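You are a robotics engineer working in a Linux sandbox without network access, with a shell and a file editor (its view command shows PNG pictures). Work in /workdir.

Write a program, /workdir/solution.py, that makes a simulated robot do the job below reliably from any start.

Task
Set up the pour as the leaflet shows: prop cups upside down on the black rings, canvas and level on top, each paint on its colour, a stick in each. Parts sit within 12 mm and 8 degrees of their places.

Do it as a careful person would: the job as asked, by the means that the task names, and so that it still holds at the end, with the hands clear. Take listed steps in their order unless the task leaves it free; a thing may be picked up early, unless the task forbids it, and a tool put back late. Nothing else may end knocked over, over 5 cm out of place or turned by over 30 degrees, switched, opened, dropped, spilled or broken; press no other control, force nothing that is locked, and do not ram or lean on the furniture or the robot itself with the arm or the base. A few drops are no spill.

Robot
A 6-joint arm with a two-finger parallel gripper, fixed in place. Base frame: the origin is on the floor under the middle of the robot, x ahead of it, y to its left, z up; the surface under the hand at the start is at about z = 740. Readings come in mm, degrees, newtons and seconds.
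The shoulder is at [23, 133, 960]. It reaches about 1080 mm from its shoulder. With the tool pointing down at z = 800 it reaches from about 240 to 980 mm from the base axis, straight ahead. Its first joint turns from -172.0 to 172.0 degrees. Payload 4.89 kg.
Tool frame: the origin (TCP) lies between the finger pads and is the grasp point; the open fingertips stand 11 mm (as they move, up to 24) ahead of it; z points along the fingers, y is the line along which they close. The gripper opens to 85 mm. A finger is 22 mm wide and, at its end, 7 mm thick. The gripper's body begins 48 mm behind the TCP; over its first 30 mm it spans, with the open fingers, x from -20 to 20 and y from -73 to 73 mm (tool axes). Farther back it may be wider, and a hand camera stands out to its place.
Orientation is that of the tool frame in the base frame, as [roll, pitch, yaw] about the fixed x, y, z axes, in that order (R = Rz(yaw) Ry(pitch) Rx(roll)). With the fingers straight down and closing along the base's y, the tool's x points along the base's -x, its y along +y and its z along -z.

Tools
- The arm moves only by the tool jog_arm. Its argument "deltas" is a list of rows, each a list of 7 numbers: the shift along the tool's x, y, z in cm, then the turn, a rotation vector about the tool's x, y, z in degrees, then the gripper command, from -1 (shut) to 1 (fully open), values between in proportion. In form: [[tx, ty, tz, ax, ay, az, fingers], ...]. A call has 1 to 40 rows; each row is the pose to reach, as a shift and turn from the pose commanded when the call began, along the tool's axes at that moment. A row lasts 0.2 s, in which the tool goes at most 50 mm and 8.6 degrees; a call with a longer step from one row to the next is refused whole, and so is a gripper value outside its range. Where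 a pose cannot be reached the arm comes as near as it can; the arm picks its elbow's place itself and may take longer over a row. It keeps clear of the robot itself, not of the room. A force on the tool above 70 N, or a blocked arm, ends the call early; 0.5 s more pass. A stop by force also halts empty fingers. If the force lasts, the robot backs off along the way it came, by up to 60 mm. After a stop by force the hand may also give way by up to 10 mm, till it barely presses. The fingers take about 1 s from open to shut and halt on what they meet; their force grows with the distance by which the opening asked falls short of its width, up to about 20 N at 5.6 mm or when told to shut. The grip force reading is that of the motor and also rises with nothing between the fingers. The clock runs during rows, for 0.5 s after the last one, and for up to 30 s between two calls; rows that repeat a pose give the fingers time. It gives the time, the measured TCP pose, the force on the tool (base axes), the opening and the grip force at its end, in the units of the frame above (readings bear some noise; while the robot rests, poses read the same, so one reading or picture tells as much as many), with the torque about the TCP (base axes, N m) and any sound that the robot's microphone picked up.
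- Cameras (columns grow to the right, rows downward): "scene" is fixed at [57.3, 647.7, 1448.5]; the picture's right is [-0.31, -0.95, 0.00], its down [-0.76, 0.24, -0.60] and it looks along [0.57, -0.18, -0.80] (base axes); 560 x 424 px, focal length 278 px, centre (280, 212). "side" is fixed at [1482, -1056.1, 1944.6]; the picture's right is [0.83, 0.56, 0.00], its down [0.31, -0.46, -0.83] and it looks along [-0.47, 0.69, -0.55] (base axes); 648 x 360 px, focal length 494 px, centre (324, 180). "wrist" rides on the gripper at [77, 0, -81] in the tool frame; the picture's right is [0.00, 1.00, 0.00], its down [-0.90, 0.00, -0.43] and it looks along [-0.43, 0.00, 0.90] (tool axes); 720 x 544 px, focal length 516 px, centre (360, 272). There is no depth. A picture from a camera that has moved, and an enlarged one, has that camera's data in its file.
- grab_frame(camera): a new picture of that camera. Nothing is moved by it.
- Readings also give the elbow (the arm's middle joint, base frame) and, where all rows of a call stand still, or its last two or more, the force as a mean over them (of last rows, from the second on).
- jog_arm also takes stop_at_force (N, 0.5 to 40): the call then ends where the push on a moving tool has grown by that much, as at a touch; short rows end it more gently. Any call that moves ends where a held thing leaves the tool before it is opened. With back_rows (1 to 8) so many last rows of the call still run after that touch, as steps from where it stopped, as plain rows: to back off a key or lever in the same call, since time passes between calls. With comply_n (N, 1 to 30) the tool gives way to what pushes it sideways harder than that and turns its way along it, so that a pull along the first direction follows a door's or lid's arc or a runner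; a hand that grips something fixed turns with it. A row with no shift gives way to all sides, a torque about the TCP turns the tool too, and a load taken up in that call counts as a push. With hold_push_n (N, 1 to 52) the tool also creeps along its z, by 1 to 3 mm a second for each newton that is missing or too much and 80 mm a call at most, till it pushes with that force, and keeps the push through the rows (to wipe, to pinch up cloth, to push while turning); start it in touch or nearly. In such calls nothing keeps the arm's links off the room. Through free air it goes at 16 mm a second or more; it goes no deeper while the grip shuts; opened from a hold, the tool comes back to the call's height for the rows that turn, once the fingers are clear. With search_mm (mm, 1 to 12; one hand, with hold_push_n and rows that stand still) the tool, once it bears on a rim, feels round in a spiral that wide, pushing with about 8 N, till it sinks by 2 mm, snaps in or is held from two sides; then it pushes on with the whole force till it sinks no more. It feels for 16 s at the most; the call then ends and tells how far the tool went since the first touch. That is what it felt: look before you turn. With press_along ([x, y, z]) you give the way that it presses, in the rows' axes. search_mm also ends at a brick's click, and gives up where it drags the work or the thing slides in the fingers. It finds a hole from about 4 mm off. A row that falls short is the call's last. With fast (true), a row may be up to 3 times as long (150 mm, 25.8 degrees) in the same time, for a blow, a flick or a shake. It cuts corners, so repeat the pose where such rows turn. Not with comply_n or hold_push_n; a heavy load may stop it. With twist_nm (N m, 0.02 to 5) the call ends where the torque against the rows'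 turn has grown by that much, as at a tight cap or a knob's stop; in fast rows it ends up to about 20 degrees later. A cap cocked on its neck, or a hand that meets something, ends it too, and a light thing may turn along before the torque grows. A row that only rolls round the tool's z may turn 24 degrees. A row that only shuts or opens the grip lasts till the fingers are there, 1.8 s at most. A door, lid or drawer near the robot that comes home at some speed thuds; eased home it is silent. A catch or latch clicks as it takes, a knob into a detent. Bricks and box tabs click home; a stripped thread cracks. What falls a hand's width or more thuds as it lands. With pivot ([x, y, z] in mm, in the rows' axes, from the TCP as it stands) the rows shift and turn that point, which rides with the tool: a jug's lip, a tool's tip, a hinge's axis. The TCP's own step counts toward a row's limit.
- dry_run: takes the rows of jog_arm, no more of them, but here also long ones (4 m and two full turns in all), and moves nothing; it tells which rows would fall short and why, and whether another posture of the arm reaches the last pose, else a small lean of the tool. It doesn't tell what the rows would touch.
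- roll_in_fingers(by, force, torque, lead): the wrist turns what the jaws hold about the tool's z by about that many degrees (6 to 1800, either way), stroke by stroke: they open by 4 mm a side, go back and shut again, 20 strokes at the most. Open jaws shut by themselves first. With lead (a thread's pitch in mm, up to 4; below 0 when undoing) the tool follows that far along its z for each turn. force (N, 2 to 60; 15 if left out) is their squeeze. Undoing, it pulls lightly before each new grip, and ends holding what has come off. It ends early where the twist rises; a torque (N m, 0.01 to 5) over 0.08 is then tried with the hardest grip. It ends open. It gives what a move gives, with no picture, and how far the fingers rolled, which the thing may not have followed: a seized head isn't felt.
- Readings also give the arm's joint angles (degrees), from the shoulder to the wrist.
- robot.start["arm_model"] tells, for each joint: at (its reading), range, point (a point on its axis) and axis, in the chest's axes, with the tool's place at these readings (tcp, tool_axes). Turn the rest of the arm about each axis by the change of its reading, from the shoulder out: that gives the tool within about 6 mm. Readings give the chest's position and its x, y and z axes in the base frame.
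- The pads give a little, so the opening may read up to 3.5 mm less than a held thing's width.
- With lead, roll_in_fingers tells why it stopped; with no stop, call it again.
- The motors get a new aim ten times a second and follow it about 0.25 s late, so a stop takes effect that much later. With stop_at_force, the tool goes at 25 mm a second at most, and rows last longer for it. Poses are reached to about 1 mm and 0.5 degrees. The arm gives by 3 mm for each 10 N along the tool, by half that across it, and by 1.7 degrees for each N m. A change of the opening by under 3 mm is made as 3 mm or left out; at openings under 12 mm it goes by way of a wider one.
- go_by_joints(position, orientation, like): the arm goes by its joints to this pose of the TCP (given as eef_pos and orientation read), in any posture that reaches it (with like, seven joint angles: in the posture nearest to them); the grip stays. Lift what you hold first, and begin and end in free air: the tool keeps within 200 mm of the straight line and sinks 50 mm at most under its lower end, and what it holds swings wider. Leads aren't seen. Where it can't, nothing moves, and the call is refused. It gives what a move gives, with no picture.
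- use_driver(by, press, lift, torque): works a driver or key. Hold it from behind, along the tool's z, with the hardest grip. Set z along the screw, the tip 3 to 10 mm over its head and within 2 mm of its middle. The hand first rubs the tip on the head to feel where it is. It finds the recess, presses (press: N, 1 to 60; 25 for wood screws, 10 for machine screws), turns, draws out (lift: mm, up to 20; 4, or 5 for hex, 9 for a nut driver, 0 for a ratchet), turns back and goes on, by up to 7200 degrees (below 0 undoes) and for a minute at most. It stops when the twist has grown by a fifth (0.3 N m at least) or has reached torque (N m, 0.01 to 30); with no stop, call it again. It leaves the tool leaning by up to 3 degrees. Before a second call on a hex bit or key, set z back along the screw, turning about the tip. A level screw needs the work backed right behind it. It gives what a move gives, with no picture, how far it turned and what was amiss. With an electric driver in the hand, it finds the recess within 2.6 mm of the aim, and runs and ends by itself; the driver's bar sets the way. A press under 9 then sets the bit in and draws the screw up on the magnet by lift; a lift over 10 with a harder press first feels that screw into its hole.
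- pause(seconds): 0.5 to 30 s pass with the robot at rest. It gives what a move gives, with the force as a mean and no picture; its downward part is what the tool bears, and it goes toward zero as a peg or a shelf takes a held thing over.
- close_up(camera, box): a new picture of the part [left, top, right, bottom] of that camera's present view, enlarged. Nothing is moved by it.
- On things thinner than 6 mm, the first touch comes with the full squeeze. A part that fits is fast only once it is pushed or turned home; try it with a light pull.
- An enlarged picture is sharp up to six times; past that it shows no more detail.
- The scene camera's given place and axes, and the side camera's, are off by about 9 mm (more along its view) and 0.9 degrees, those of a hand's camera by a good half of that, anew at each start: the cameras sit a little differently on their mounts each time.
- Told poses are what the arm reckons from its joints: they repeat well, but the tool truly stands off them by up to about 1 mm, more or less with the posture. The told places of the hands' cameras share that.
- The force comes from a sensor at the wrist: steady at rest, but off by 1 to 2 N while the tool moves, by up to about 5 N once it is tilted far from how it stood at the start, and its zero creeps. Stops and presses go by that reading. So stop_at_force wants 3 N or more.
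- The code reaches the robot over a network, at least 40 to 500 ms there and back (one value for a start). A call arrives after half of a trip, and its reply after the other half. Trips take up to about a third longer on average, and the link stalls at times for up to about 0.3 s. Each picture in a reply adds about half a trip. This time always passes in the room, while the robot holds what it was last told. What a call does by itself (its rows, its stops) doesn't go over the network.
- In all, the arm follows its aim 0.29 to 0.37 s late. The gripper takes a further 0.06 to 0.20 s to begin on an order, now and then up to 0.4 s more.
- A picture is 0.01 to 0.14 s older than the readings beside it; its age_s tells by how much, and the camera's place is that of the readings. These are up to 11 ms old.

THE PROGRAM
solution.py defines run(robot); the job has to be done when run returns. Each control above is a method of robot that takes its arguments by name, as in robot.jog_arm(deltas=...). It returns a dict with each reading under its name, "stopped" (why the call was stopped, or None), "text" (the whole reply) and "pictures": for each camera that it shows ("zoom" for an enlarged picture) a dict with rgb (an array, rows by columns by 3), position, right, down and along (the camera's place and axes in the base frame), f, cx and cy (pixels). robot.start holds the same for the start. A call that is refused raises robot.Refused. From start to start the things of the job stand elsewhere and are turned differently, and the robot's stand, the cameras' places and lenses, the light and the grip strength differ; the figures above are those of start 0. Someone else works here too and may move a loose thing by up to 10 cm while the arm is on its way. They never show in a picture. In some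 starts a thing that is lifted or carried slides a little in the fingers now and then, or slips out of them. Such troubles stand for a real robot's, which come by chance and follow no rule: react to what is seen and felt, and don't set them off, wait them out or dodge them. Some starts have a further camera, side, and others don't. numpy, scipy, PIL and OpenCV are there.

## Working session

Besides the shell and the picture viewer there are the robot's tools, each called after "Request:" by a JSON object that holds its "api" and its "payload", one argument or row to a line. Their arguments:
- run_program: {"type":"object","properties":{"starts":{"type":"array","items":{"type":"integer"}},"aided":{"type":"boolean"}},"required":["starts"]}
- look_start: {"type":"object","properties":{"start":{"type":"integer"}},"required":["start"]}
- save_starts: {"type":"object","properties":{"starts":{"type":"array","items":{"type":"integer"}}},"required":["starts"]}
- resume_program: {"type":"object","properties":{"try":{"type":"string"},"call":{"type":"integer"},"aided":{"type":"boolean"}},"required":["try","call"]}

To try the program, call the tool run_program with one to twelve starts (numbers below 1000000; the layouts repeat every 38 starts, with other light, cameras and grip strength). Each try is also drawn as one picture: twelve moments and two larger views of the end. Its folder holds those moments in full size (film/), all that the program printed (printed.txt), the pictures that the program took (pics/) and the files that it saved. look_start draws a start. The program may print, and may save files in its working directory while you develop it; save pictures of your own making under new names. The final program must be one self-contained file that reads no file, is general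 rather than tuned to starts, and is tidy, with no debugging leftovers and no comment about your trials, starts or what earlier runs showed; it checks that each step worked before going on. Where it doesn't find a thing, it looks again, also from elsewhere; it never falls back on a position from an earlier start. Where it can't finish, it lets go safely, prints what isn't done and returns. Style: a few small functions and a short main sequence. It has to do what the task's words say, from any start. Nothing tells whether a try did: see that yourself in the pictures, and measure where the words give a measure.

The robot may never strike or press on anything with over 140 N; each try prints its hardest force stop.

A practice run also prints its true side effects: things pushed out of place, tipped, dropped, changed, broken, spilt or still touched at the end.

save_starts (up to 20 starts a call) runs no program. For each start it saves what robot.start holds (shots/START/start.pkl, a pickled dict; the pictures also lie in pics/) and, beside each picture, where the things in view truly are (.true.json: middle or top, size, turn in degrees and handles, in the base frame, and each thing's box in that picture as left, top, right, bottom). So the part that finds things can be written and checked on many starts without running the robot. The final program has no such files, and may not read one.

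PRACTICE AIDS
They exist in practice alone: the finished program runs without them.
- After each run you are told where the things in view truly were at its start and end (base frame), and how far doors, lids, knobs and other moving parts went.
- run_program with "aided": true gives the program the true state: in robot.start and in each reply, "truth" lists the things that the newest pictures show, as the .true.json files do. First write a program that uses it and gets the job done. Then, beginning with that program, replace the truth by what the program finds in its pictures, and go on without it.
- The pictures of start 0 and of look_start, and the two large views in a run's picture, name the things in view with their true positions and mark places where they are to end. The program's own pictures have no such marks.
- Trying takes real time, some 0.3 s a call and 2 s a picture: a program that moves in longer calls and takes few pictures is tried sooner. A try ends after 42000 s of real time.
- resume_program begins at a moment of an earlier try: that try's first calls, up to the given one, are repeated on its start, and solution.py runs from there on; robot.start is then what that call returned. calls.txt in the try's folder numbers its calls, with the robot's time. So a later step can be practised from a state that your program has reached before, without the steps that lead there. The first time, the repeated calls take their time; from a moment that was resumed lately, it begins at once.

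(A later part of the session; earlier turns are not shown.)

```bash
cd /workdir && python dev/sum.py 055 2>/dev/null | sed -e 's/put\/shift\///g' | sed -n '2,4p' | cut -c1-900; awk '/^95 /,/^146 /' runs/055_start204/log.txt | cut -c1-140 | grep -v "pau0\|hue"
```

```text
055_start204 n 385 takes 35  | 95 STOP carry/move g44.4/1.9; 122 seek; 124 seek; 126 seek; 128 seek; 130 seek; 132 seek; 134 seek; 136 seek; 138 seek; 198 STOP carry/move g18.0/27.3 | low 105:pro.35 126:pro.33 140:pro.34
055_start205 n 339 takes 23  | 66 STOP carry/move g45.5/1.7; 156 STOP carry/move g18.0/41.7; 179 STOP carry/move g50.8/2.3; 201 STOP carry/travel g51.5/0.8; 218 seek; 218 paint cup d97.6 s0.60 | low 96:pro.37
055_start206 n 400 takes 41  | 93 STOP carry/travel g45.2/0.1; 102 seek; 114 STOP carry/travel g45.2/0.0; 123 seek; 123 prop cup d15.8 s0.53; 166 STOP carry/move g45.2/1.2; 214 STOP carry/move g18.1/30.0 | low 54:pro.36
95 t311 jog12 put/shift/carry/move [490 284 782] [-180 -0 -149] F [0.1 0.2 3.0] g44.4/1.9 STOP:stopped in row 12: the held thing left the to
96 t312 jog1 put/shift/carry/move [491 285 782] [-180 -0 -149] F [0.2 0.0 0.9] g44.4/1.0  
97 t314 jog1 put/shift/let_go/grip [491 285 782] [-180 -0 -149] F [0.2 0.0 1.1] g68.4/0.0  
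100 t319 jog5 put/shift/let_go/move [491 285 830] [-180 -0 -149] F [0.3 -0.2 0.2] g68.4/0.0  
101 t322 jog5 put/hover/travel [490 285 830] [-180 -0 -149] F [0.3 -0.3 0.3] g68.4/0.1  
102 t323 jog2 put/hover/move [490 285 830] [-180 -0 -149] F [0.1 -0.3 0.2] g68.4/0.0  
103 PIC put/hover/look
    saw prop cup [490.5 284.7 744.0 128.4] d0.4 s0.51 
104 t329 jog19 put/overlook/inspect/travel [388 533 1052] [180 0 -142] F [0.2 -0.2 0.4] g85.2/0.0  
105 PIC put/overlook/inspect/look
    saw tray [431.2 451.9 744.0 128.4] d0.1 s0.72 
    saw prop cup [387.1 415.4 744.0 128.4] d0.6 s0.35 
    saw prop cup [476.0 485.7 744.0 128.4] d0.0 s0.41 
    saw prop cup [346.1 829.3 740.0 0.0] d0.8 s0.55 
106 t338 jog21 put/hover/travel [347 829 830] [180 0 -119] F [0.1 -0.4 0.9] g68.4/0.0  
107 t339 jog2 put/hover/move [346 830 830] [180 0 -119] F [0.2 -0.7 0.7] g68.4/0.0  
108 PIC put/hover/look
    saw prop cup [347.2 828.9 740.0 0.0] d1.2 s0.61 
109 t342 jog2 put/shift/take/move [347 829 830] [-180 0 -119] F [0.3 -0.2 0.5] g68.4/0.1  
110 t345 jog7 put/shift/take/move [348 828 779] [-180 0 -119] F [-0.2 -0.1 1.0] g68.4/0.1  
111 t357 jog25 put/shift/take/grip [348 828 779] [-180 0 -119] F [-0.2 -0.4 0.8] g46.8/3.4 STOP:stopped in row 25: the held thing left the t
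112 t358 jog1 put/shift/take/grip [348 828 779] [-180 0 -119] F [-0.1 -0.2 1.2] g46.4/2.0  
115 t369 jog34 put/shift/carry/travel [580 356 805] [180 0 -149] F [0.1 0.4 0.8] g45.6/0.0  
117 t372 jog1 put/shift/let_go/grip [580 356 805] [180 0 -149] F [0.3 0.2 0.7] g68.4/0.0  
120 t377 jog4 put/shift/let_go/move [580 356 844] [180 0 -149] F [-0.2 -0.2 0.2] g68.4/0.2  
121 t380 jog8 put/shift/seek/inspect/travel [524 322 961] [-180 -0 -148] F [0.3 -0.1 0.1] g85.2/0.0  
122 PIC put/shift/seek/inspect/look
    saw stick holder [699.8 254.3 740.0 133.3] d0.8 s0.62 
    saw prop cup [387.1 415.6 744.0 128.4] d0.2 s0.54 
    saw prop cup [475.9 486.1 744.0 128.4] d0.4 s0.54 
    saw level [781.8 359.8 740.0 110.2] d1.3 s0.52 
    saw paint cup [610.9 217.6 740.0 0.0] d0.6 s0.62 
123 t396 jog19 put/shift/seek/inspect/travel [582 261 1022] [180 0 -89] F [-0.5 0.1 0.4] g85.2/0.1  
124 PIC put/shift/seek/inspect/look
    saw stick holder [700.5 254.5 740.0 133.0] d0.7 s0.65 
    saw prop cup [476.2 486.8 744.0 128.4] d0.7 s0.53 
    saw level [782.0 360.2 740.0 109.7] d0.4 s0.46 
    saw prop cup [491.0 285.5 744.0 128.4] d1.0 s0.43 
    saw paint cup [611.9 217.8 740.0 0.0] d1.0 s0.68 
125 t414 jog32 put/shift/seek/inspect/travel [496 401 1023] [-180 0 152] F [0.2 -0.4 0.4] g85.2/0.1  
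126 PIC put/shift/seek/inspect/look
    saw stick holder [699.8 253.9 740.0 133.3] d1.0 s0.47 
    saw prop cup [475.7 486.4 744.0 128.4] d0.6 s0.33 
    saw level [781.5 361.2 740.0 108.9] d1.1 s0.45 
    saw prop cup [490.4 285.2 744.0 128.4] d0.7 s0.47 
    saw paint cup [611.3 218.3 740.0 0.0] d0.7 s0.58 
127 t447 jog29 put/shift/seek/sweep/travel [560 -40 1147] [180 10 176] F [-0.4 0.1 0.5] g85.2/0.0  
128 PIC put/shift/seek/sweep
129 t452 jog14 put/shift/seek/sweep/travel [546 126 1151] [-180 10 -167] F [-0.5 -0.3 1.0] g85.2/0.0  
130 PIC put/shift/seek/sweep
131 t457 jog14 put/shift/seek/sweep/travel [484 280 1150] [180 10 -150] F [0.0 -0.5 0.9] g85.2/0.1  
132 PIC put/shift/seek/sweep
133 t462 jog14 put/shift/seek/sweep/travel [382 409 1150] [-180 10 -133] F [0.0 -0.2 1.1] g85.2/0.0  
134 PIC put/shift/seek/sweep
135 t466 jog14 put/shift/seek/sweep/travel [246 503 1150] [180 10 -116] F [0.4 -0.1 1.0] g85.2/0.1  
136 PIC put/shift/seek/sweep
137 t471 jog14 put/shift/seek/sweep/travel [88 554 1150] [-180 10 -99] F [0.7 -0.4 0.9] g85.2/0.1  
138 PIC put/shift/seek/sweep
139 t480 jog26 put/overlook/inspect/travel [471 459 1049] [180 -0 -142] F [-0.2 0.1 0.4] g85.2/0.0  
140 PIC put/overlook/inspect/look
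    saw tray [431.3 452.1 744.0 128.3] d0.2 s0.72 
    saw prop cup [476.1 485.6 744.0 128.4] d0.9 s0.34 
141 t487 jog17 put/hover/travel [509 678 829] [-180 0 -127] F [0.0 -1.0 0.7] g68.4/0.0  
142 t488 jog2 put/hover/move [510 677 830] [-180 0 -127] F [-0.2 -0.5 0.7] g68.4/0.0  
143 PIC put/hover/look
    saw prop cup [510.1 676.9 740.0 0.0] d1.0 s0.57 
144 t490 jog2 put/shift/take/move [510 677 830] [-180 0 -127] F [-0.3 -0.3 0.7] g68.4/0.1  
145 t494 jog7 put/shift/take/move [510 677 778] [180 -0 -126] F [-0.1 -0.1 0.9] g68.4/0.1  
146 t506 jog25 put/shift/take/grip [510 677 779] [180 -0 -126] F [0.0 -0.1 0.9] g46.4/1.6 STOP:stopped in row 25: the held thing left the to
```

```bash
cd /workdir && diff dev/main_v049.py dev/main.py | grep -c '^[<>]'; python - <<'E'
import ast,re,collections
s=open('/workdir/dev/main.py').read(); t=ast.parse(s)
names=set()
for n in ast.walk(t):
    if isinstance(n,(ast.FunctionDef,ast.ClassDef)): names.add(n.name)
    elif isinstance(n,ast.Name) and isinstance(n.ctx,ast.Store): names.add(n.id)
    elif isinstance(n,ast.alias): names.add(n.asname or n.name)
    elif isinstance(n,ast.arg): names.add(n.arg)
print([n for n in names if len(re.findall(r'\b'+n+r'\b',s))<2])
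print(sorted([(len(l),i+1) for i,l in enumerate(s.split('\n'))])[-6:], len(s.split('\n')))
print(sorted([(n.end_lineno-n.lineno+1,n.name) for n in ast.walk(t) if isinstance(n,ast.FunctionDef)])[-6:])
E
grep -n "#" dev/main.py; sed -n '/^def plan_direct/,/^def misplaced/p' dev/main.py
```

```text
134
[]
[(125, 276), (125, 426), (125, 480), (125, 802), (128, 93), (131, 851)] 1137
[(16, 'lay_canvas'), (16, 'slide_canvas'), (19, 'follow'), (23, 'stand_stick'), (23, 'travel'), (26, 'hover')]
30:# ---------------------------------------------------------------- geometry
99:# ---------------------------------------------------------------- seeing
329:# ---------------------------------------------------------------- moving
429:# ---------------------------------------------------------------- the bench
685:# ---------------------------------------------------------------- finding everything
745:# ---------------------------------------------------------------- cups and level
893:# ---------------------------------------------------------------- canvas
985:# ---------------------------------------------------------------- sticks
1097:# ---------------------------------------------------------------- the job
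def plan_direct(bench, part, pose, margins):
    """A plan, if there is one, that takes a part from this pose to its goal, where it arrives upright.

    A plan is the hand's (heading, lean) when it grips, the same when it lets go, and the pose of a stopover or None.
    """
    goal = bench.goal(part)
    at_goal = cache(lambda lean: next(bench.stances(part, goal, bench.headings(part.kind, goal), [lean]), None))
    for heading, lean in grips(bench, part, pose, margins):
        upright = lean + part.form.slant * np.sign(unit(heading) @ unit(pose[3]))
        if abs(upright) <= 52 and at_goal(upright):
            return (heading, lean), at_goal(upright), None


def plan_stopover(bench, part):
    """A plan, if there is one, that lays a part at a free place, from which there is a roomy direct plan."""
    for heading, lean in islice(grips(bench, part, part.pose), 1):
        for place, turn in product(bench.free_places(part), (180, 135, 225, 90, 270)):
            stop = np.r_[place, bearing(place) + turn]
            last = next(bench.stances(part, stop, [heading + stop[3] - part.pose[3]], [lean]), None)
            if last and plan_direct(bench, part, stop, [18]):
                return (heading, lean), last, stop


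def hover(bench, part, aside=False):
    """Brings the open hand over a part until a last look finds all as planned; returns the plan, if there is one.

    A cup that is tilted toward the camera shows poorly from close by; it is enough to find it there twice from afar.
    """
    confirmed = False
    for _ in range(2 * TRIES):
        form, goal, expected = part.form, bench.goal(part), {other: other.pose.copy() for other in bench.parts}
        margins = MARGINS[:2] if part.toppled else MARGINS
        plan = not aside and plan_direct(bench, part, part.pose, margins) or plan_stopover(bench, part)
        if not plan:
            return None
        (heading, lean), last, stop = plan
        p = above(grip_point(part, part.pose, down(heading, lean)))
        bench.travel(p, heading, lean / 2 if part.toppled and stop is None else lean, max(form.entry_gap, 60))
        bench.arm.move(p)
        view, seen = bench.look()
        if part not in seen and not confirmed:
            bench.seek(part)
            confirmed = part.sits_at(expected[part], 10)
            continue
        if part.form is PAINT and part in seen:
            bench.match_colour(part, [view])
        if part.form is form and apart(goal, bench.goal(part)) < 5 and all(other.sits_at(expected[other]) for other in seen):
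            return (heading + (wrap(part.pose[3] - expected[part][3], 180) if form.symmetry else 0), lean), last, stop
    raise Unfinished(f'the {part.name} cannot be approached')


def take(arm, part, R):
    """Grips a part from above, a thin cup only until it is plainly felt; tells whether it is held."""
    p = grip_point(part, part.pose, R)
    arm.move(at(p, arm.p[2]), R, part.kind.entry_gap)
    if not arm.move(p, step=10, stop_at_force=5):
        return False
    for gap in part.form.grip_gaps:
        arm.grip(gap)
        if arm.reply['grasp_force'] > 1.1:
            break
    return arm.holds()


def let_go(arm, gap):
    arm.grip(gap)
    arm.move(above(arm.p), step=15)


def carry(bench, part, first, last, stop):
    """Carries the held part to its stopover, or else its goal, and sets it down; tells whether it is at its goal."""
    arm, target = bench.arm, bench.goal(part) if stop is None else stop
    p, part.pose[3] = grip_point(part, target, down(*last)), first[0]
    bench.travel(p + 14 * UP, *last, arm.gap, part)
    part.toppled = part.toppled and stop is not None
    if not arm.holds():
        part.pose[:3] = at(arm.p, bench.ground(arm.p))
        return False
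    arm.move(p + 14 * UP, step=15)
    arm.move(p - UP, step=1.5, stop_at_force=3)
    part.pose = target
    return stop is None


def shift(bench, part, first, last, stop):
    """Moves a part as planned; tells whether it came to its goal, and otherwise finds where it is."""
    arrived = take(bench.arm, part, down(*first)) and carry(bench, part, first, last, stop)
    let_go(bench.arm, part.kind.entry_gap)
    if not arrived:
        bench.seek(part)
    return arrived


def make_room(bench, part):
    """Sets aside a cup that keeps the hand from a part."""
    cups = [cup for cup in bench.every(PROP) + bench.every(PAINT) if cup.tracked and cup is not part and part.covers(cup.pose, 70)]
    for cup in sorted(cups, key=lambda cup: apart(cup.pose, part.pose)):
        plan = hover(bench, cup, aside=True)
        if plan:
            return shift(bench, cup, *plan)
    raise Unfinished(f'there is no room for the hand at the {part.name}')


def put(bench, part):
    """Looks over the way and brings a cup or the level to its place, until a close look finds it there."""
    arrived = False
    for _ in range(2 * TRIES):
        if not arrived:
            bench.overlook([part.pose, bench.goal(part)], 400)
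        plan = hover(bench, part)
        if bench.in_place(part, 5) or bench.place_is_taken(part):
            return
        arrived = shift(bench, part, *plan) if plan else make_room(bench, part)
    raise Unfinished(f'the {part.name} does not stay in its place')


def misplaced(bench, parts, tolerance):
```

```bash
cd /workdir && wc -l dev/main.py solution.py && diff dev/main.py solution.py; sed -n 1,400p dev/main.py
```

```text
  1136 dev/main.py
  1133 solution.py
  2269 total
21d20
< NEAR_ARC, MIDDLE_ARC, FAR_ARC = (450, 1120, 0, 26), (560, 1150, 10, 17), (700, 1080, 15, 17)
554,555c553,554
<     def sweep(self, *arcs):
<         """Pictures of the table, taken on (radius, z, lean, spacing) arcs above everything on it."""
---
>     def sweep(self, radius, z, lean):
>         """Pictures of the whole table, taken on an arc above everything on it."""
557,560c556,558
<         for radius, z, lean, spacing in arcs:
<             for azimuth in sorted(range(-4, 82, spacing), reverse=bearing(self.arm.p) > 40):
<                 self.travel(at(unit(azimuth) * radius, z), azimuth, lean, OPEN)
<                 views.append(self.photo())
---
>         for azimuth in sorted(range(-4, 82, 17), reverse=bearing(self.arm.p) > 40):
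>             self.travel(at(unit(azimuth) * radius, z), azimuth, lean, OPEN)
>             views.append(self.photo())
571,572c569
<         if not (self.relocate(part, views, part.pose, 300)
<                 or self.relocate(part, self.sweep(NEAR_ARC, MIDDLE_ARC), at(part.pose, TABLE), 800)):
---
>         if not (self.relocate(part, views, part.pose, 300) or self.relocate(part, self.sweep(560, 1150, 10), at(part.pose, TABLE), 800)):
734c731
<     views = bench.sweep(NEAR_ARC, MIDDLE_ARC)
---
>     views = bench.sweep(560, 1150, 10)
737c734
<         views += bench.sweep(FAR_ARC)
---
>         views += bench.sweep(700, 1080, 15)
"""Sets up the pour: props, canvas, level, paints and sticks, found and checked with the wrist camera.

Lengths are in mm and angles in degrees. A thing's pose is (x, y, z of its underside, yaw).
"""
from dataclasses import dataclass
from functools import cache, partial
from itertools import islice, product

import cv2
import numpy as np
from scipy.optimize import least_squares
from scipy.spatial.transform import Rotation

X, Y, UP = np.eye(3)
TABLE, TRAY_FLOOR, BLOCK_TOP, PROP_TOP, CANVAS_TOP = 740, 744, 780, 800, 817
RINGS = np.array([(-1.5, -57, 0), (-1.5, 57, 0), (-167.5, 57, 0), (-167.5, -57, 0)])
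SPOTS = np.array([(85.5, -52, 0), (165.5, -52, 0), (85.5, 52, 0), (165.5, 52, 0)])
SLOTS = np.array([(-59, 0, 6), (-19.7, 0, 6), (19.7, 0, 6), (59, 0, 6)])
OPEN, HOVER, TRIES = 85, 830, 4
MARGINS = 14, 8, 3, 0
NEAR_ARC, MIDDLE_ARC, FAR_ARC = (450, 1120, 0, 26), (560, 1150, 10, 17), (700, 1080, 15, 17)
HAND_DOWN = np.array([45., -3, 0, 96, 93, 90, -10])
HAND_LEVEL = np.array([42., -8, 0, 124, 17, -80, -90])


class Unfinished(Exception):
    """A step that could not be done."""


# ---------------------------------------------------------------- geometry

def unit(angle):
    angle = np.radians(angle)
    return np.stack([np.cos(angle), np.sin(angle), np.zeros_like(angle)], -1)


def bearing(v):
    return np.degrees(np.arctan2(v[1], v[0]))


def wrap(angle, period=360):
    return (angle + period / 2) % period - period / 2


def at(p, z):
    return np.array([p[0], p[1], z], float)


def apart(p, q):
    return np.hypot(p[0] - q[0], p[1] - q[1])


def placed(points, poses):
    """Points of a thing's own frame in the base frame, for one pose or many."""
    x, y, z, yaw = np.moveaxis(np.asarray(poses, float)[..., None], -2, 0)
    c, s = np.cos(np.radians(yaw)), np.sin(np.radians(yaw))
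    u, v, w = np.transpose(points)
    return np.stack([x + c * u - s * v, y + s * u + c * v, z + w], -1)


def riding(pose, place):
    """The pose of something that stands at this place on a thing."""
    return np.r_[placed([place], pose)[0], pose[3]]


def within(points, pose, half_length, half_width, margin=0):
    offset = np.asarray(points)[..., :2] - pose[:2]
    u, v = abs(offset @ unit(pose[3])[:2]) - half_length, abs(offset @ unit(pose[3] + 90)[:2]) - half_width
    return np.hypot(np.maximum(u, 0), np.maximum(v, 0)) <= margin


def along(corners, count):
    """Evenly spaced points on a polyline."""
    corners = np.asarray(corners, float)
    run = np.r_[0, np.cumsum(np.linalg.norm(np.diff(corners, axis=0), axis=1))]
    return np.stack([np.interp(np.linspace(0, run[-1], count), run, c) for c in corners.T], -1)


def down(heading, lean=0):
    """Fingers down and leaning toward the heading, which is also the way the camera looks."""
    return Rotation.from_euler('ZY', [heading, 180 - lean], degrees=True)


def fingertip(gap):
    return 24.3 - .95 * (57 - np.sqrt(57 ** 2 - (gap / 2 - 5) ** 2))


def hand_shape(gap):
    """Points on the fingers, the body and the camera, in the tool frame."""
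    tip, y = fingertip(gap), gap / 2
    pad = along([(y, tip), (y + 8, tip), (y + 13, tip - 8), (y + 14, tip - 34)], 6)
    knuckle = along([(y + 14, tip - 34), (y + 31, tip - 45), (64 + gap / 9, tip - 97)], 6)
    body = along([(-53, -120), (-53, -85), (-19, -85), (-19, -48), (19, -48), (19, -100), (65, -92), (87, -82), (99, -102)], 28)
    return np.array([(x * w, s * y, z) for w, side in ((11, pad), (19, knuckle)) for y, z in side
                     for x in (-1, 0, 1) for s in (-1, 1)]
                    + [(x, y, z) for x, z in body for y in (-16, 0, 16)] + list(circle(42, -100)[0]))


# ---------------------------------------------------------------- seeing

WHITE, DARK, WARM, YELLOW, GREEN, VIVID, HUE = range(7)


def ramp(value, zero, one):
    return np.clip((value - zero) / (one - zero), 0, 1)


class View:
    """A wrist picture as maps of colour features, with the fingers blanked out."""

    def __init__(self, picture, gap, mount):
        self.picture, self.centre = picture, np.array([picture['cx'], picture['cy']])
        self.set_mount(mount)
        rgb = cv2.GaussianBlur(picture['rgb'].astype(np.float32), (0, 0), .8)
        grey = rgb[(rgb.min(2) > np.maximum(.75 * rgb.max(2), 30)) & (rgb.max(2) < 245)]
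        rgb /= np.median(grey / grey.mean(1, keepdims=True), 0)
        hue, low, high = cv2.cvtColor(rgb, cv2.COLOR_RGB2HSV)[..., 0], rgb.min(2), rgb.max(2)
        strength, light = (high - low) / (high + 12), np.log(low + 12)
        colours = [ramp(abs(wrap(hue - middle)), spread + 8, spread) * ramp(strength, least, least + .35)
                   for middle, spread, least in ((36, 14, .08), (47, 4, .35), (90, 25, .12), (265, 85, .15))]
        self.maps = np.stack([light / .25, -light / .3, *colours, np.where(colours[-1] > .3, hue, np.nan)])
        row, column = np.indices(hue.shape)
        outward = abs(column - self.centre[0]) - 1.55 * gap
        self.maps[:, (row > 335) & (outward > 35 + .4 * np.maximum(row - 440, 0)) & (outward < row - 230)] = np.nan
        self.maps[:, [0, -1]] = self.maps[:, :, [0, -1]] = np.nan

    def set_mount(self, mount):
        """Corrects the told camera pose by a shift and a turn in the camera's own axes."""
        axes = np.array([self.picture[name] for name in ('right', 'down', 'along')])
        self.eye = self.picture['position'] + mount[:3] @ axes
        self.axes = Rotation.from_rotvec(mount[3:], degrees=True).as_matrix() @ axes

    def pixel(self, points):
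        local = (points - self.eye) @ self.axes.T
        return self.centre + self.picture['f'] * local[..., :2] / np.maximum(local[..., 2:], 1)

    def sample(self, points, feature):
        pixel = np.clip(self.pixel(points), 0, np.array(self.maps.shape[:0:-1]) - 1).astype(int)
        return self.maps[feature, pixel[..., 1], pixel[..., 0]]

    def shows(self, points):
        return np.isfinite(self.sample(points, WHITE))


def edge(points, outward, feature, facing=UP, width=0):
    """Probes on an outline where a feature drops outward; with a width, on a drawn line."""
    return np.column_stack([*np.broadcast_arrays(points, outward, facing), np.full((len(points), 2), (feature, width))])


def circle(radius, z, count=24):
    outward = unit(np.arange(count) * 360 / count)
    return outward * radius + UP * z, outward


def oblong(half_length, half_width, z, count=8):
    t, one = (np.arange(count) * 2 + 1) / count - 1, np.ones(count)
    half = np.r_[np.c_[t, one, one], np.c_[one, t, one]] * (half_length, half_width, z)
    return np.r_[half, half * (-1, -1, 1)], np.repeat([Y, X, -Y, -X], count, 0)


def box_outline(top, bottom, feature):
    """The far edges of a box's top and the near edges of its bottom."""
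    return np.r_[edge(*top, feature, -top[1]), edge(*bottom, feature, bottom[1])]


def band_edge(radius, z, sense, taper, feature):
    points, outward = circle(radius, z)
    return edge(points, sense * (UP + taper * outward), feature, outward - taper * UP)


def stick_outline(foot, axis, bare):
    line = foot + axis * np.linspace(bare, 106, 6)[:, None]
    end = foot + axis * 114 + X * np.linspace(-1.5, 1.5, 4)[:, None]
    return np.r_[edge(line + 5 * X, X, WARM), edge(line - 5 * X, -X, WARM), edge(end, axis, WARM)]


def stick_ends(pitch):
    """The ends of a stick that rises along y at this pitch."""
    axis = np.roll(unit(pitch), 1)
    return UP - 57 * axis * Y + np.outer([0, 114], axis)


def fallen_outline(pitch):
    foot, top = stick_ends(pitch)
    line, across, axis = along([foot, top], 11)[1:-1], X * np.linspace(-1, 1, 3)[:, None], (top - foot) / 114
    return np.r_[edge(line, X, WARM, width=5), edge(line, -X, WARM, width=5),
                 edge(foot + across, -axis, WARM), edge(top + across, axis, WARM)]


def paint_outline():
    (surface, outward), (mouth, _) = circle(23.7, 42.5), circle(26, 56)
    return np.r_[edge(surface, outward + UP, DARK, .15 * UP - outward), edge(mouth, outward, DARK, outward),
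                 band_edge(26, 44.8, 1, .15, VIVID), edge(*circle(29, 55, 12), WHITE)]


def leaflet_outline():
    slope, t = np.array([0, .34, .94]), np.linspace(0, 1, 12)[:, None]
    sides = [edge(side * 210 - 96 * Y + slope * t * 150, side, WHITE, np.cross(X, slope)) for side in (X, -X)]
    return np.vstack([edge(X * (400 * t - 200) - 96 * Y, -slope, WHITE, np.cross(X, slope)), *sides])


def shifted(outline, places):
    return np.vstack([outline + np.r_[place, np.zeros(8)] for place in places])


def tipped(outline, angle, height):
    """A cup's outline tipped about its middle, which comes to that height."""
    turn = Rotation.from_euler('Y', angle, degrees=True)
    points, outward, facing, rest = np.split(outline, [3, 6, 9], 1)
    return np.c_[turn.apply(points - 28 * UP) + height * UP, turn.apply(outward), turn.apply(facing), rest]


def toppled_outlines(low_radius, high_radius, feature, angle):
    """The edges and flanks of a cup's band, with the cup on its side: flat, or with either end on the tray's lip."""
    taper, flank = (high_radius - low_radius) / 34, along([(0, low_radius - 2, 15), (0, high_radius - 2, 41)], 8)
    band = np.r_[band_edge(low_radius, 11.2, -1, taper, feature), band_edge(high_radius, 45, 1, taper, feature),
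                 edge(flank, Y, feature, -X, 3), edge(flank * (1, -1, 1), -Y, feature, -X, 3)]
    return [tipped(band, angle + tilt, height) for tilt, height in ((0, 23.5), (-20, 30), (20, 30))]


def match(outline, views, poses, blur):
    """How well the views show the outline at each pose, from 0 to 1."""
    points, outward, facing, feature, width = np.split(outline, [3, 6, 9, 10], 1)
    inner, outer = placed(points - outward * blur * (width == 0), poses), placed(points + outward * (blur + width), poses)
    facing, feature = placed(facing, poses * (0, 0, 0, 1)), feature.ravel().astype(int)
    total, count = 0, len(outline) / 4
    for view in views:
        drop = np.clip(view.sample(inner, feature) - view.sample(outer, feature), -1, 1)
        seen = np.isfinite(drop) & (np.einsum('...k,...k', facing, view.eye - inner) > 0)
        total, count = total + np.where(seen, drop, 0).sum(-1), count + seen.sum(-1)
    return total / count


@dataclass(eq=False)
class Kind:
    """A sort of thing: its looks, its bulk as (half length, half width, rounding, height), and its grip."""
    outline: np.ndarray
    solids: tuple = ()
    symmetry: int = 0
    grid: float = 6
    grip_height: float = 0
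    entry_gap: float = 0
    grip_gaps: tuple = (0,)
    slant: float = 0

    def refine(self, views, pose, blur):
        size, steps = np.hypot(*self.outline[:, :2].T).max(), np.linspace(-1, 1, 5)
        nearby = np.stack(np.meshgrid(steps, steps, 0, steps * 57 / size if self.symmetry else 0), -1).reshape(-1, 4)
        while blur > .5:
            scores = match(self.outline, views, pose + nearby * blur, max(blur, 1.2))
            pose = pose + np.average(nearby, 0, np.exp(150 * (scores - scores.max()))) * blur
            blur *= .65
        return pose, match(self.outline, views, pose, 2)

    def search(self, views, centre, radius, keep=6, allowed=lambda places: True):
        """The best (pose, score) pairs around a point, best first."""
        size, steps = np.hypot(*self.outline[:, :2].T).max(), np.arange(-radius, radius + 1, self.grid)
        places = np.stack(np.meshgrid(steps, steps, 0), -1).reshape(-1, 3)
        places = places[(np.hypot(*places[:, :2].T) <= radius) & allowed(places + centre[:3])] + centre[:3]
        yaws = np.arange(0, self.symmetry, 75 * self.grid / size) if self.symmetry else np.r_[centre, 0][3:4]
        sparse = self.outline[::max(1, len(self.outline) // 24)]
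        scores = np.array([match(sparse, views, np.c_[places, np.full(len(places), yaw)], .8 * self.grid) for yaw in yaws])
        found = []
        for _ in range(keep if len(places) else 0):
            j, i = np.unravel_index(scores.argmax(), scores.shape)
            found.append(self.refine(views, np.r_[places[i], yaws[j]], self.grid))
            scores[np.ix_(abs(wrap(yaws - yaws[j])) < 25, apart(places.T, places[i]) < 3 * self.grid)] = -1
        return sorted(found, key=lambda pair: -pair[1])


SURE, PLAIN = .3, .45
SPOT = Kind(edge(*circle(27.5, 0, 23), VIVID), grid=2)
RING = Kind(np.vstack([edge(circle(31, 0)[0], side * circle(31, 0)[1], DARK, width=2) for side in (1, -1)]), grid=2)
PALETTE = Kind(shifted(SPOT.outline[::2], SPOTS - SPOTS.mean(0)), symmetry=180, grid=12)
TRAY = Kind(np.r_[shifted(SPOT.outline[::2], SPOTS), shifted(RING.outline[::5], RINGS)], [(210, 120, 0, 8)], 360, 10)
PROP = Kind(np.r_[band_edge(20.7, 45, 1, -.15, WARM), band_edge(26, 11.2, -1, -.15, WARM)], [(0, 0, 29, 25), (0, 0, 24, 56)],
            grip_height=39, entry_gap=68, grip_gaps=(45.5, 44.5, 43.5))
PAINT = Kind(paint_outline(), [(0, 0, 29, 56)], grip_height=50, entry_gap=68, grip_gaps=(50.5, 49.5, 48.5, 47.5))
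LEVEL = Kind(np.r_[box_outline(oblong(50, 9, 28), oblong(50, 9, 0), YELLOW), edge(*oblong(16, 5.5, 28, 5), GREEN)],
             [(50, 9, 0, 28)], 180, 8, grip_height=38, entry_gap=42)
CANVAS = Kind(box_outline(oblong(101.5, 76, 17, 11), oblong(101.5, 76, 0, 11), WHITE), [(101.5, 76, 0, 17)], 180, 14)
BLOCK = Kind(None, [(35, 68, 0, 40)])
HOLDER = Kind(box_outline(oblong(85, 13, 36), oblong(85, 25, 0), WARM), [(85, 25, 0, 6), (85, 13, 0, 36)], 180, 10)
STICK = Kind(stick_outline(0 * UP, UP, 55), [(5, 1, 3, 114)], grid=3, grip_height=112, entry_gap=24)
STIRRER = Kind(stick_outline(2 * UP - 33 * Y, np.array([0, .59, .81]), 74), [(5, 36, 3, 96)], 360, 3)
PERCHED = {kind: [Kind(tipped(kind.outline, angle, 31), symmetry=360) for angle in (10, 15, 20)] for kind in (PROP, PAINT)}
TOPPLED = {kind: [Kind(outline, [(30, 28, 0, 56)], 360, grip_height=34, entry_gap=68, grip_gaps=(45, 44), slant=slant)
                  for outline in toppled_outlines(*band)]
           for kind, band, slant in ((PROP, (26, 20.7, WARM, 99), 92), (PAINT, (20.7, 26, VIVID, 81), 81))}
FALLEN = {pitch: Kind(fallen_outline(pitch), symmetry=360) for pitch in (0, 6, 13, 21, 30, 38, 46, 54, 62, 70, 80)}
LEAFLET = Kind(leaflet_outline(), [(210, 96 - .36 * z, 0, z + 38) for z in range(0, 265, 38)], 360, 16)


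def band_hues(views, pose):
    """The vivid hues on the near side of a cup's band, in the views that look in under its rim."""
    hues = np.ravel([view.sample(pose[:3] + 24 * unit(bearing(view.eye - pose[:3]) + np.arange(-40, 41, 10)) + z * UP, HUE)
                     for view, z in product(views, (26, 31, 36)) if apart(view.eye, pose) > .35 * (view.eye[2] - pose[2])])
    return hues[np.isfinite(hues)]


def mark_sightings(views, tray):
    """(view, index, pixel) for each ring and spot that a view shows near its place on the tray."""
    sightings = []
    for view, (i, place) in product(views, enumerate(placed(np.r_[RINGS, SPOTS], tray))):
        if view.shows(place + circle(34, 0)[0]).all():
            pose, score = (RING if i < len(RINGS) else SPOT).search([view], place, 24, 1)[0]
            if score > .55:
                sightings.append((view, i, view.pixel(pose[:3])))
    return sightings


def calibrate(views, tray):
    """The camera's mounting error and the tray's pose, from the marks as seen from several sides."""
    sightings = mark_sightings(views, tray)
    if len(sightings) < 12:
        raise Unfinished("the tray's marks cannot be made out")

    def errors(guess):
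        for view in views:
            view.set_mount(guess[:6])
        marks = placed(np.r_[RINGS, SPOTS], np.insert(guess[6:], 2, TRAY_FLOOR))
        return np.concatenate([view.pixel(marks[i]) - pixel for view, i, pixel in sightings]
                              + [guess[:6] / (20, 20, 30, 2, 2, 2)])

    best = least_squares(errors, np.r_[np.zeros(6), np.delete(tray, 2)], loss='soft_l1', f_scale=.5).x
    return best[:6], np.insert(best[6:], 2, TRAY_FLOOR)


# ---------------------------------------------------------------- moving

class Arm:
    """Moves in the base frame, and knows what it can reach."""

    def __init__(self, robot):
        self.robot, self.gap = robot, OPEN
        self.model = {name: np.array(value) for name, value in robot.start['arm_model'].items()}
        self.note(robot.start)

    def note(self, reply):
        self.reply, self.p = reply, np.array(reply['eef_pos'])
        self.R = Rotation.from_euler('xyz', reply['orientation'], degrees=True)

    def forward(self, joints):
        """The tool's position and axes at these joint angles, and each joint's point and axis."""
        model, turn, shift, points, axes = self.model, np.eye(3), np.array(self.robot.start['chest position']), [], []
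        turns = Rotation.from_rotvec(model['axis'] * (joints - model['at'])[:, None], degrees=True).as_matrix()
        for point, axis, own in zip(model['point'], model['axis'], turns):
            points.append(turn @ point + shift)
            axes.append(turn @ axis)
            turn = turn @ own
            shift = points[-1] - turn @ point
        return turn @ model['tcp'] + shift, turn @ model['tool_axes'].T, np.array(points), np.array(axes)

    def reaches(self, p, R, like=HAND_DOWN):
        """Whether the pose is within the joints' ranges, with room to spare, in that kind of posture."""
        joints = np.r_[bearing(p) - 12, like[1:]]
        if like is HAND_DOWN:
            joints[6] = wrap(joints[0] + 90 - bearing(R.apply(Y)))
        for _ in range(30):
            tcp, turn, points, axes = self.forward(joints)
            error = np.r_[(p - tcp) / 300, Rotation.from_matrix(R.as_matrix() @ turn.T).as_rotvec()]
            if abs(error).max() < 2e-3:
                spare = np.minimum(joints - self.model['range'][:, 0], self.model['range'][:, 1] - joints)
                return (spare >= (5, 5, 0, 3, 5, 12, 8)).all() and joints[3] > 10
            jacobian = np.r_[np.cross(axes, tcp - points).T / 300, axes.T]
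            change = np.degrees(jacobian.T @ np.linalg.solve(jacobian @ jacobian.T + 1e-3 * np.eye(6), error))
            joints += change * min(1, 25 / abs(change).max())
        return False

    def rows(self, poses):
        back = self.R.inv()
        return [np.r_[back.apply(p - self.p) / 10, (back * R).as_rotvec(degrees=True), 2 * gap / OPEN - 1].tolist()
                for p, R, gap in poses]

    def can_follow(self, poses):
        return 'fall short' not in self.robot.dry_run(deltas=self.rows(poses))['text']

    def follow(self, poses, step=35, turn=7, **stops):
        """Goes through (position, rotation, gap) poses; tells whether it came to the last."""
        rows, (p0, R0) = [], (self.p, self.R)
        for p, R, gap in poses:
            twist = (R0.inv() * R).as_rotvec(degrees=True)
            count = int(max(np.linalg.norm(p - p0) / step, np.linalg.norm(twist) / turn)) + 1
            rows += [(p0 + (p - p0) * t, R0 * Rotation.from_rotvec(twist * t, degrees=True), gap)
                     for t in np.arange(1, count + 1) / count]
            p0, R0 = p, R
        rows.append(rows[-1])
        while rows:
            batch, rows = rows[:40], rows[40:]
            self.gap = batch[-1][2]
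            self.note(self.robot.jog_arm(deltas=self.rows(batch), **stops))
            if 'left the tool' in (self.reply['stopped'] or '') and self.holds():
                rows = batch[np.argmin([np.linalg.norm(p - self.p) for p, _, _ in batch]) + 1:] + rows
            elif self.reply['stopped'] or np.linalg.norm(batch[-1][0] - self.p) > 6:
                return False
        return True

    def move(self, p, R=None, gap=None, **options):
        return self.follow([(p, self.R if R is None else R, self.gap if gap is None else gap)], **options)
```

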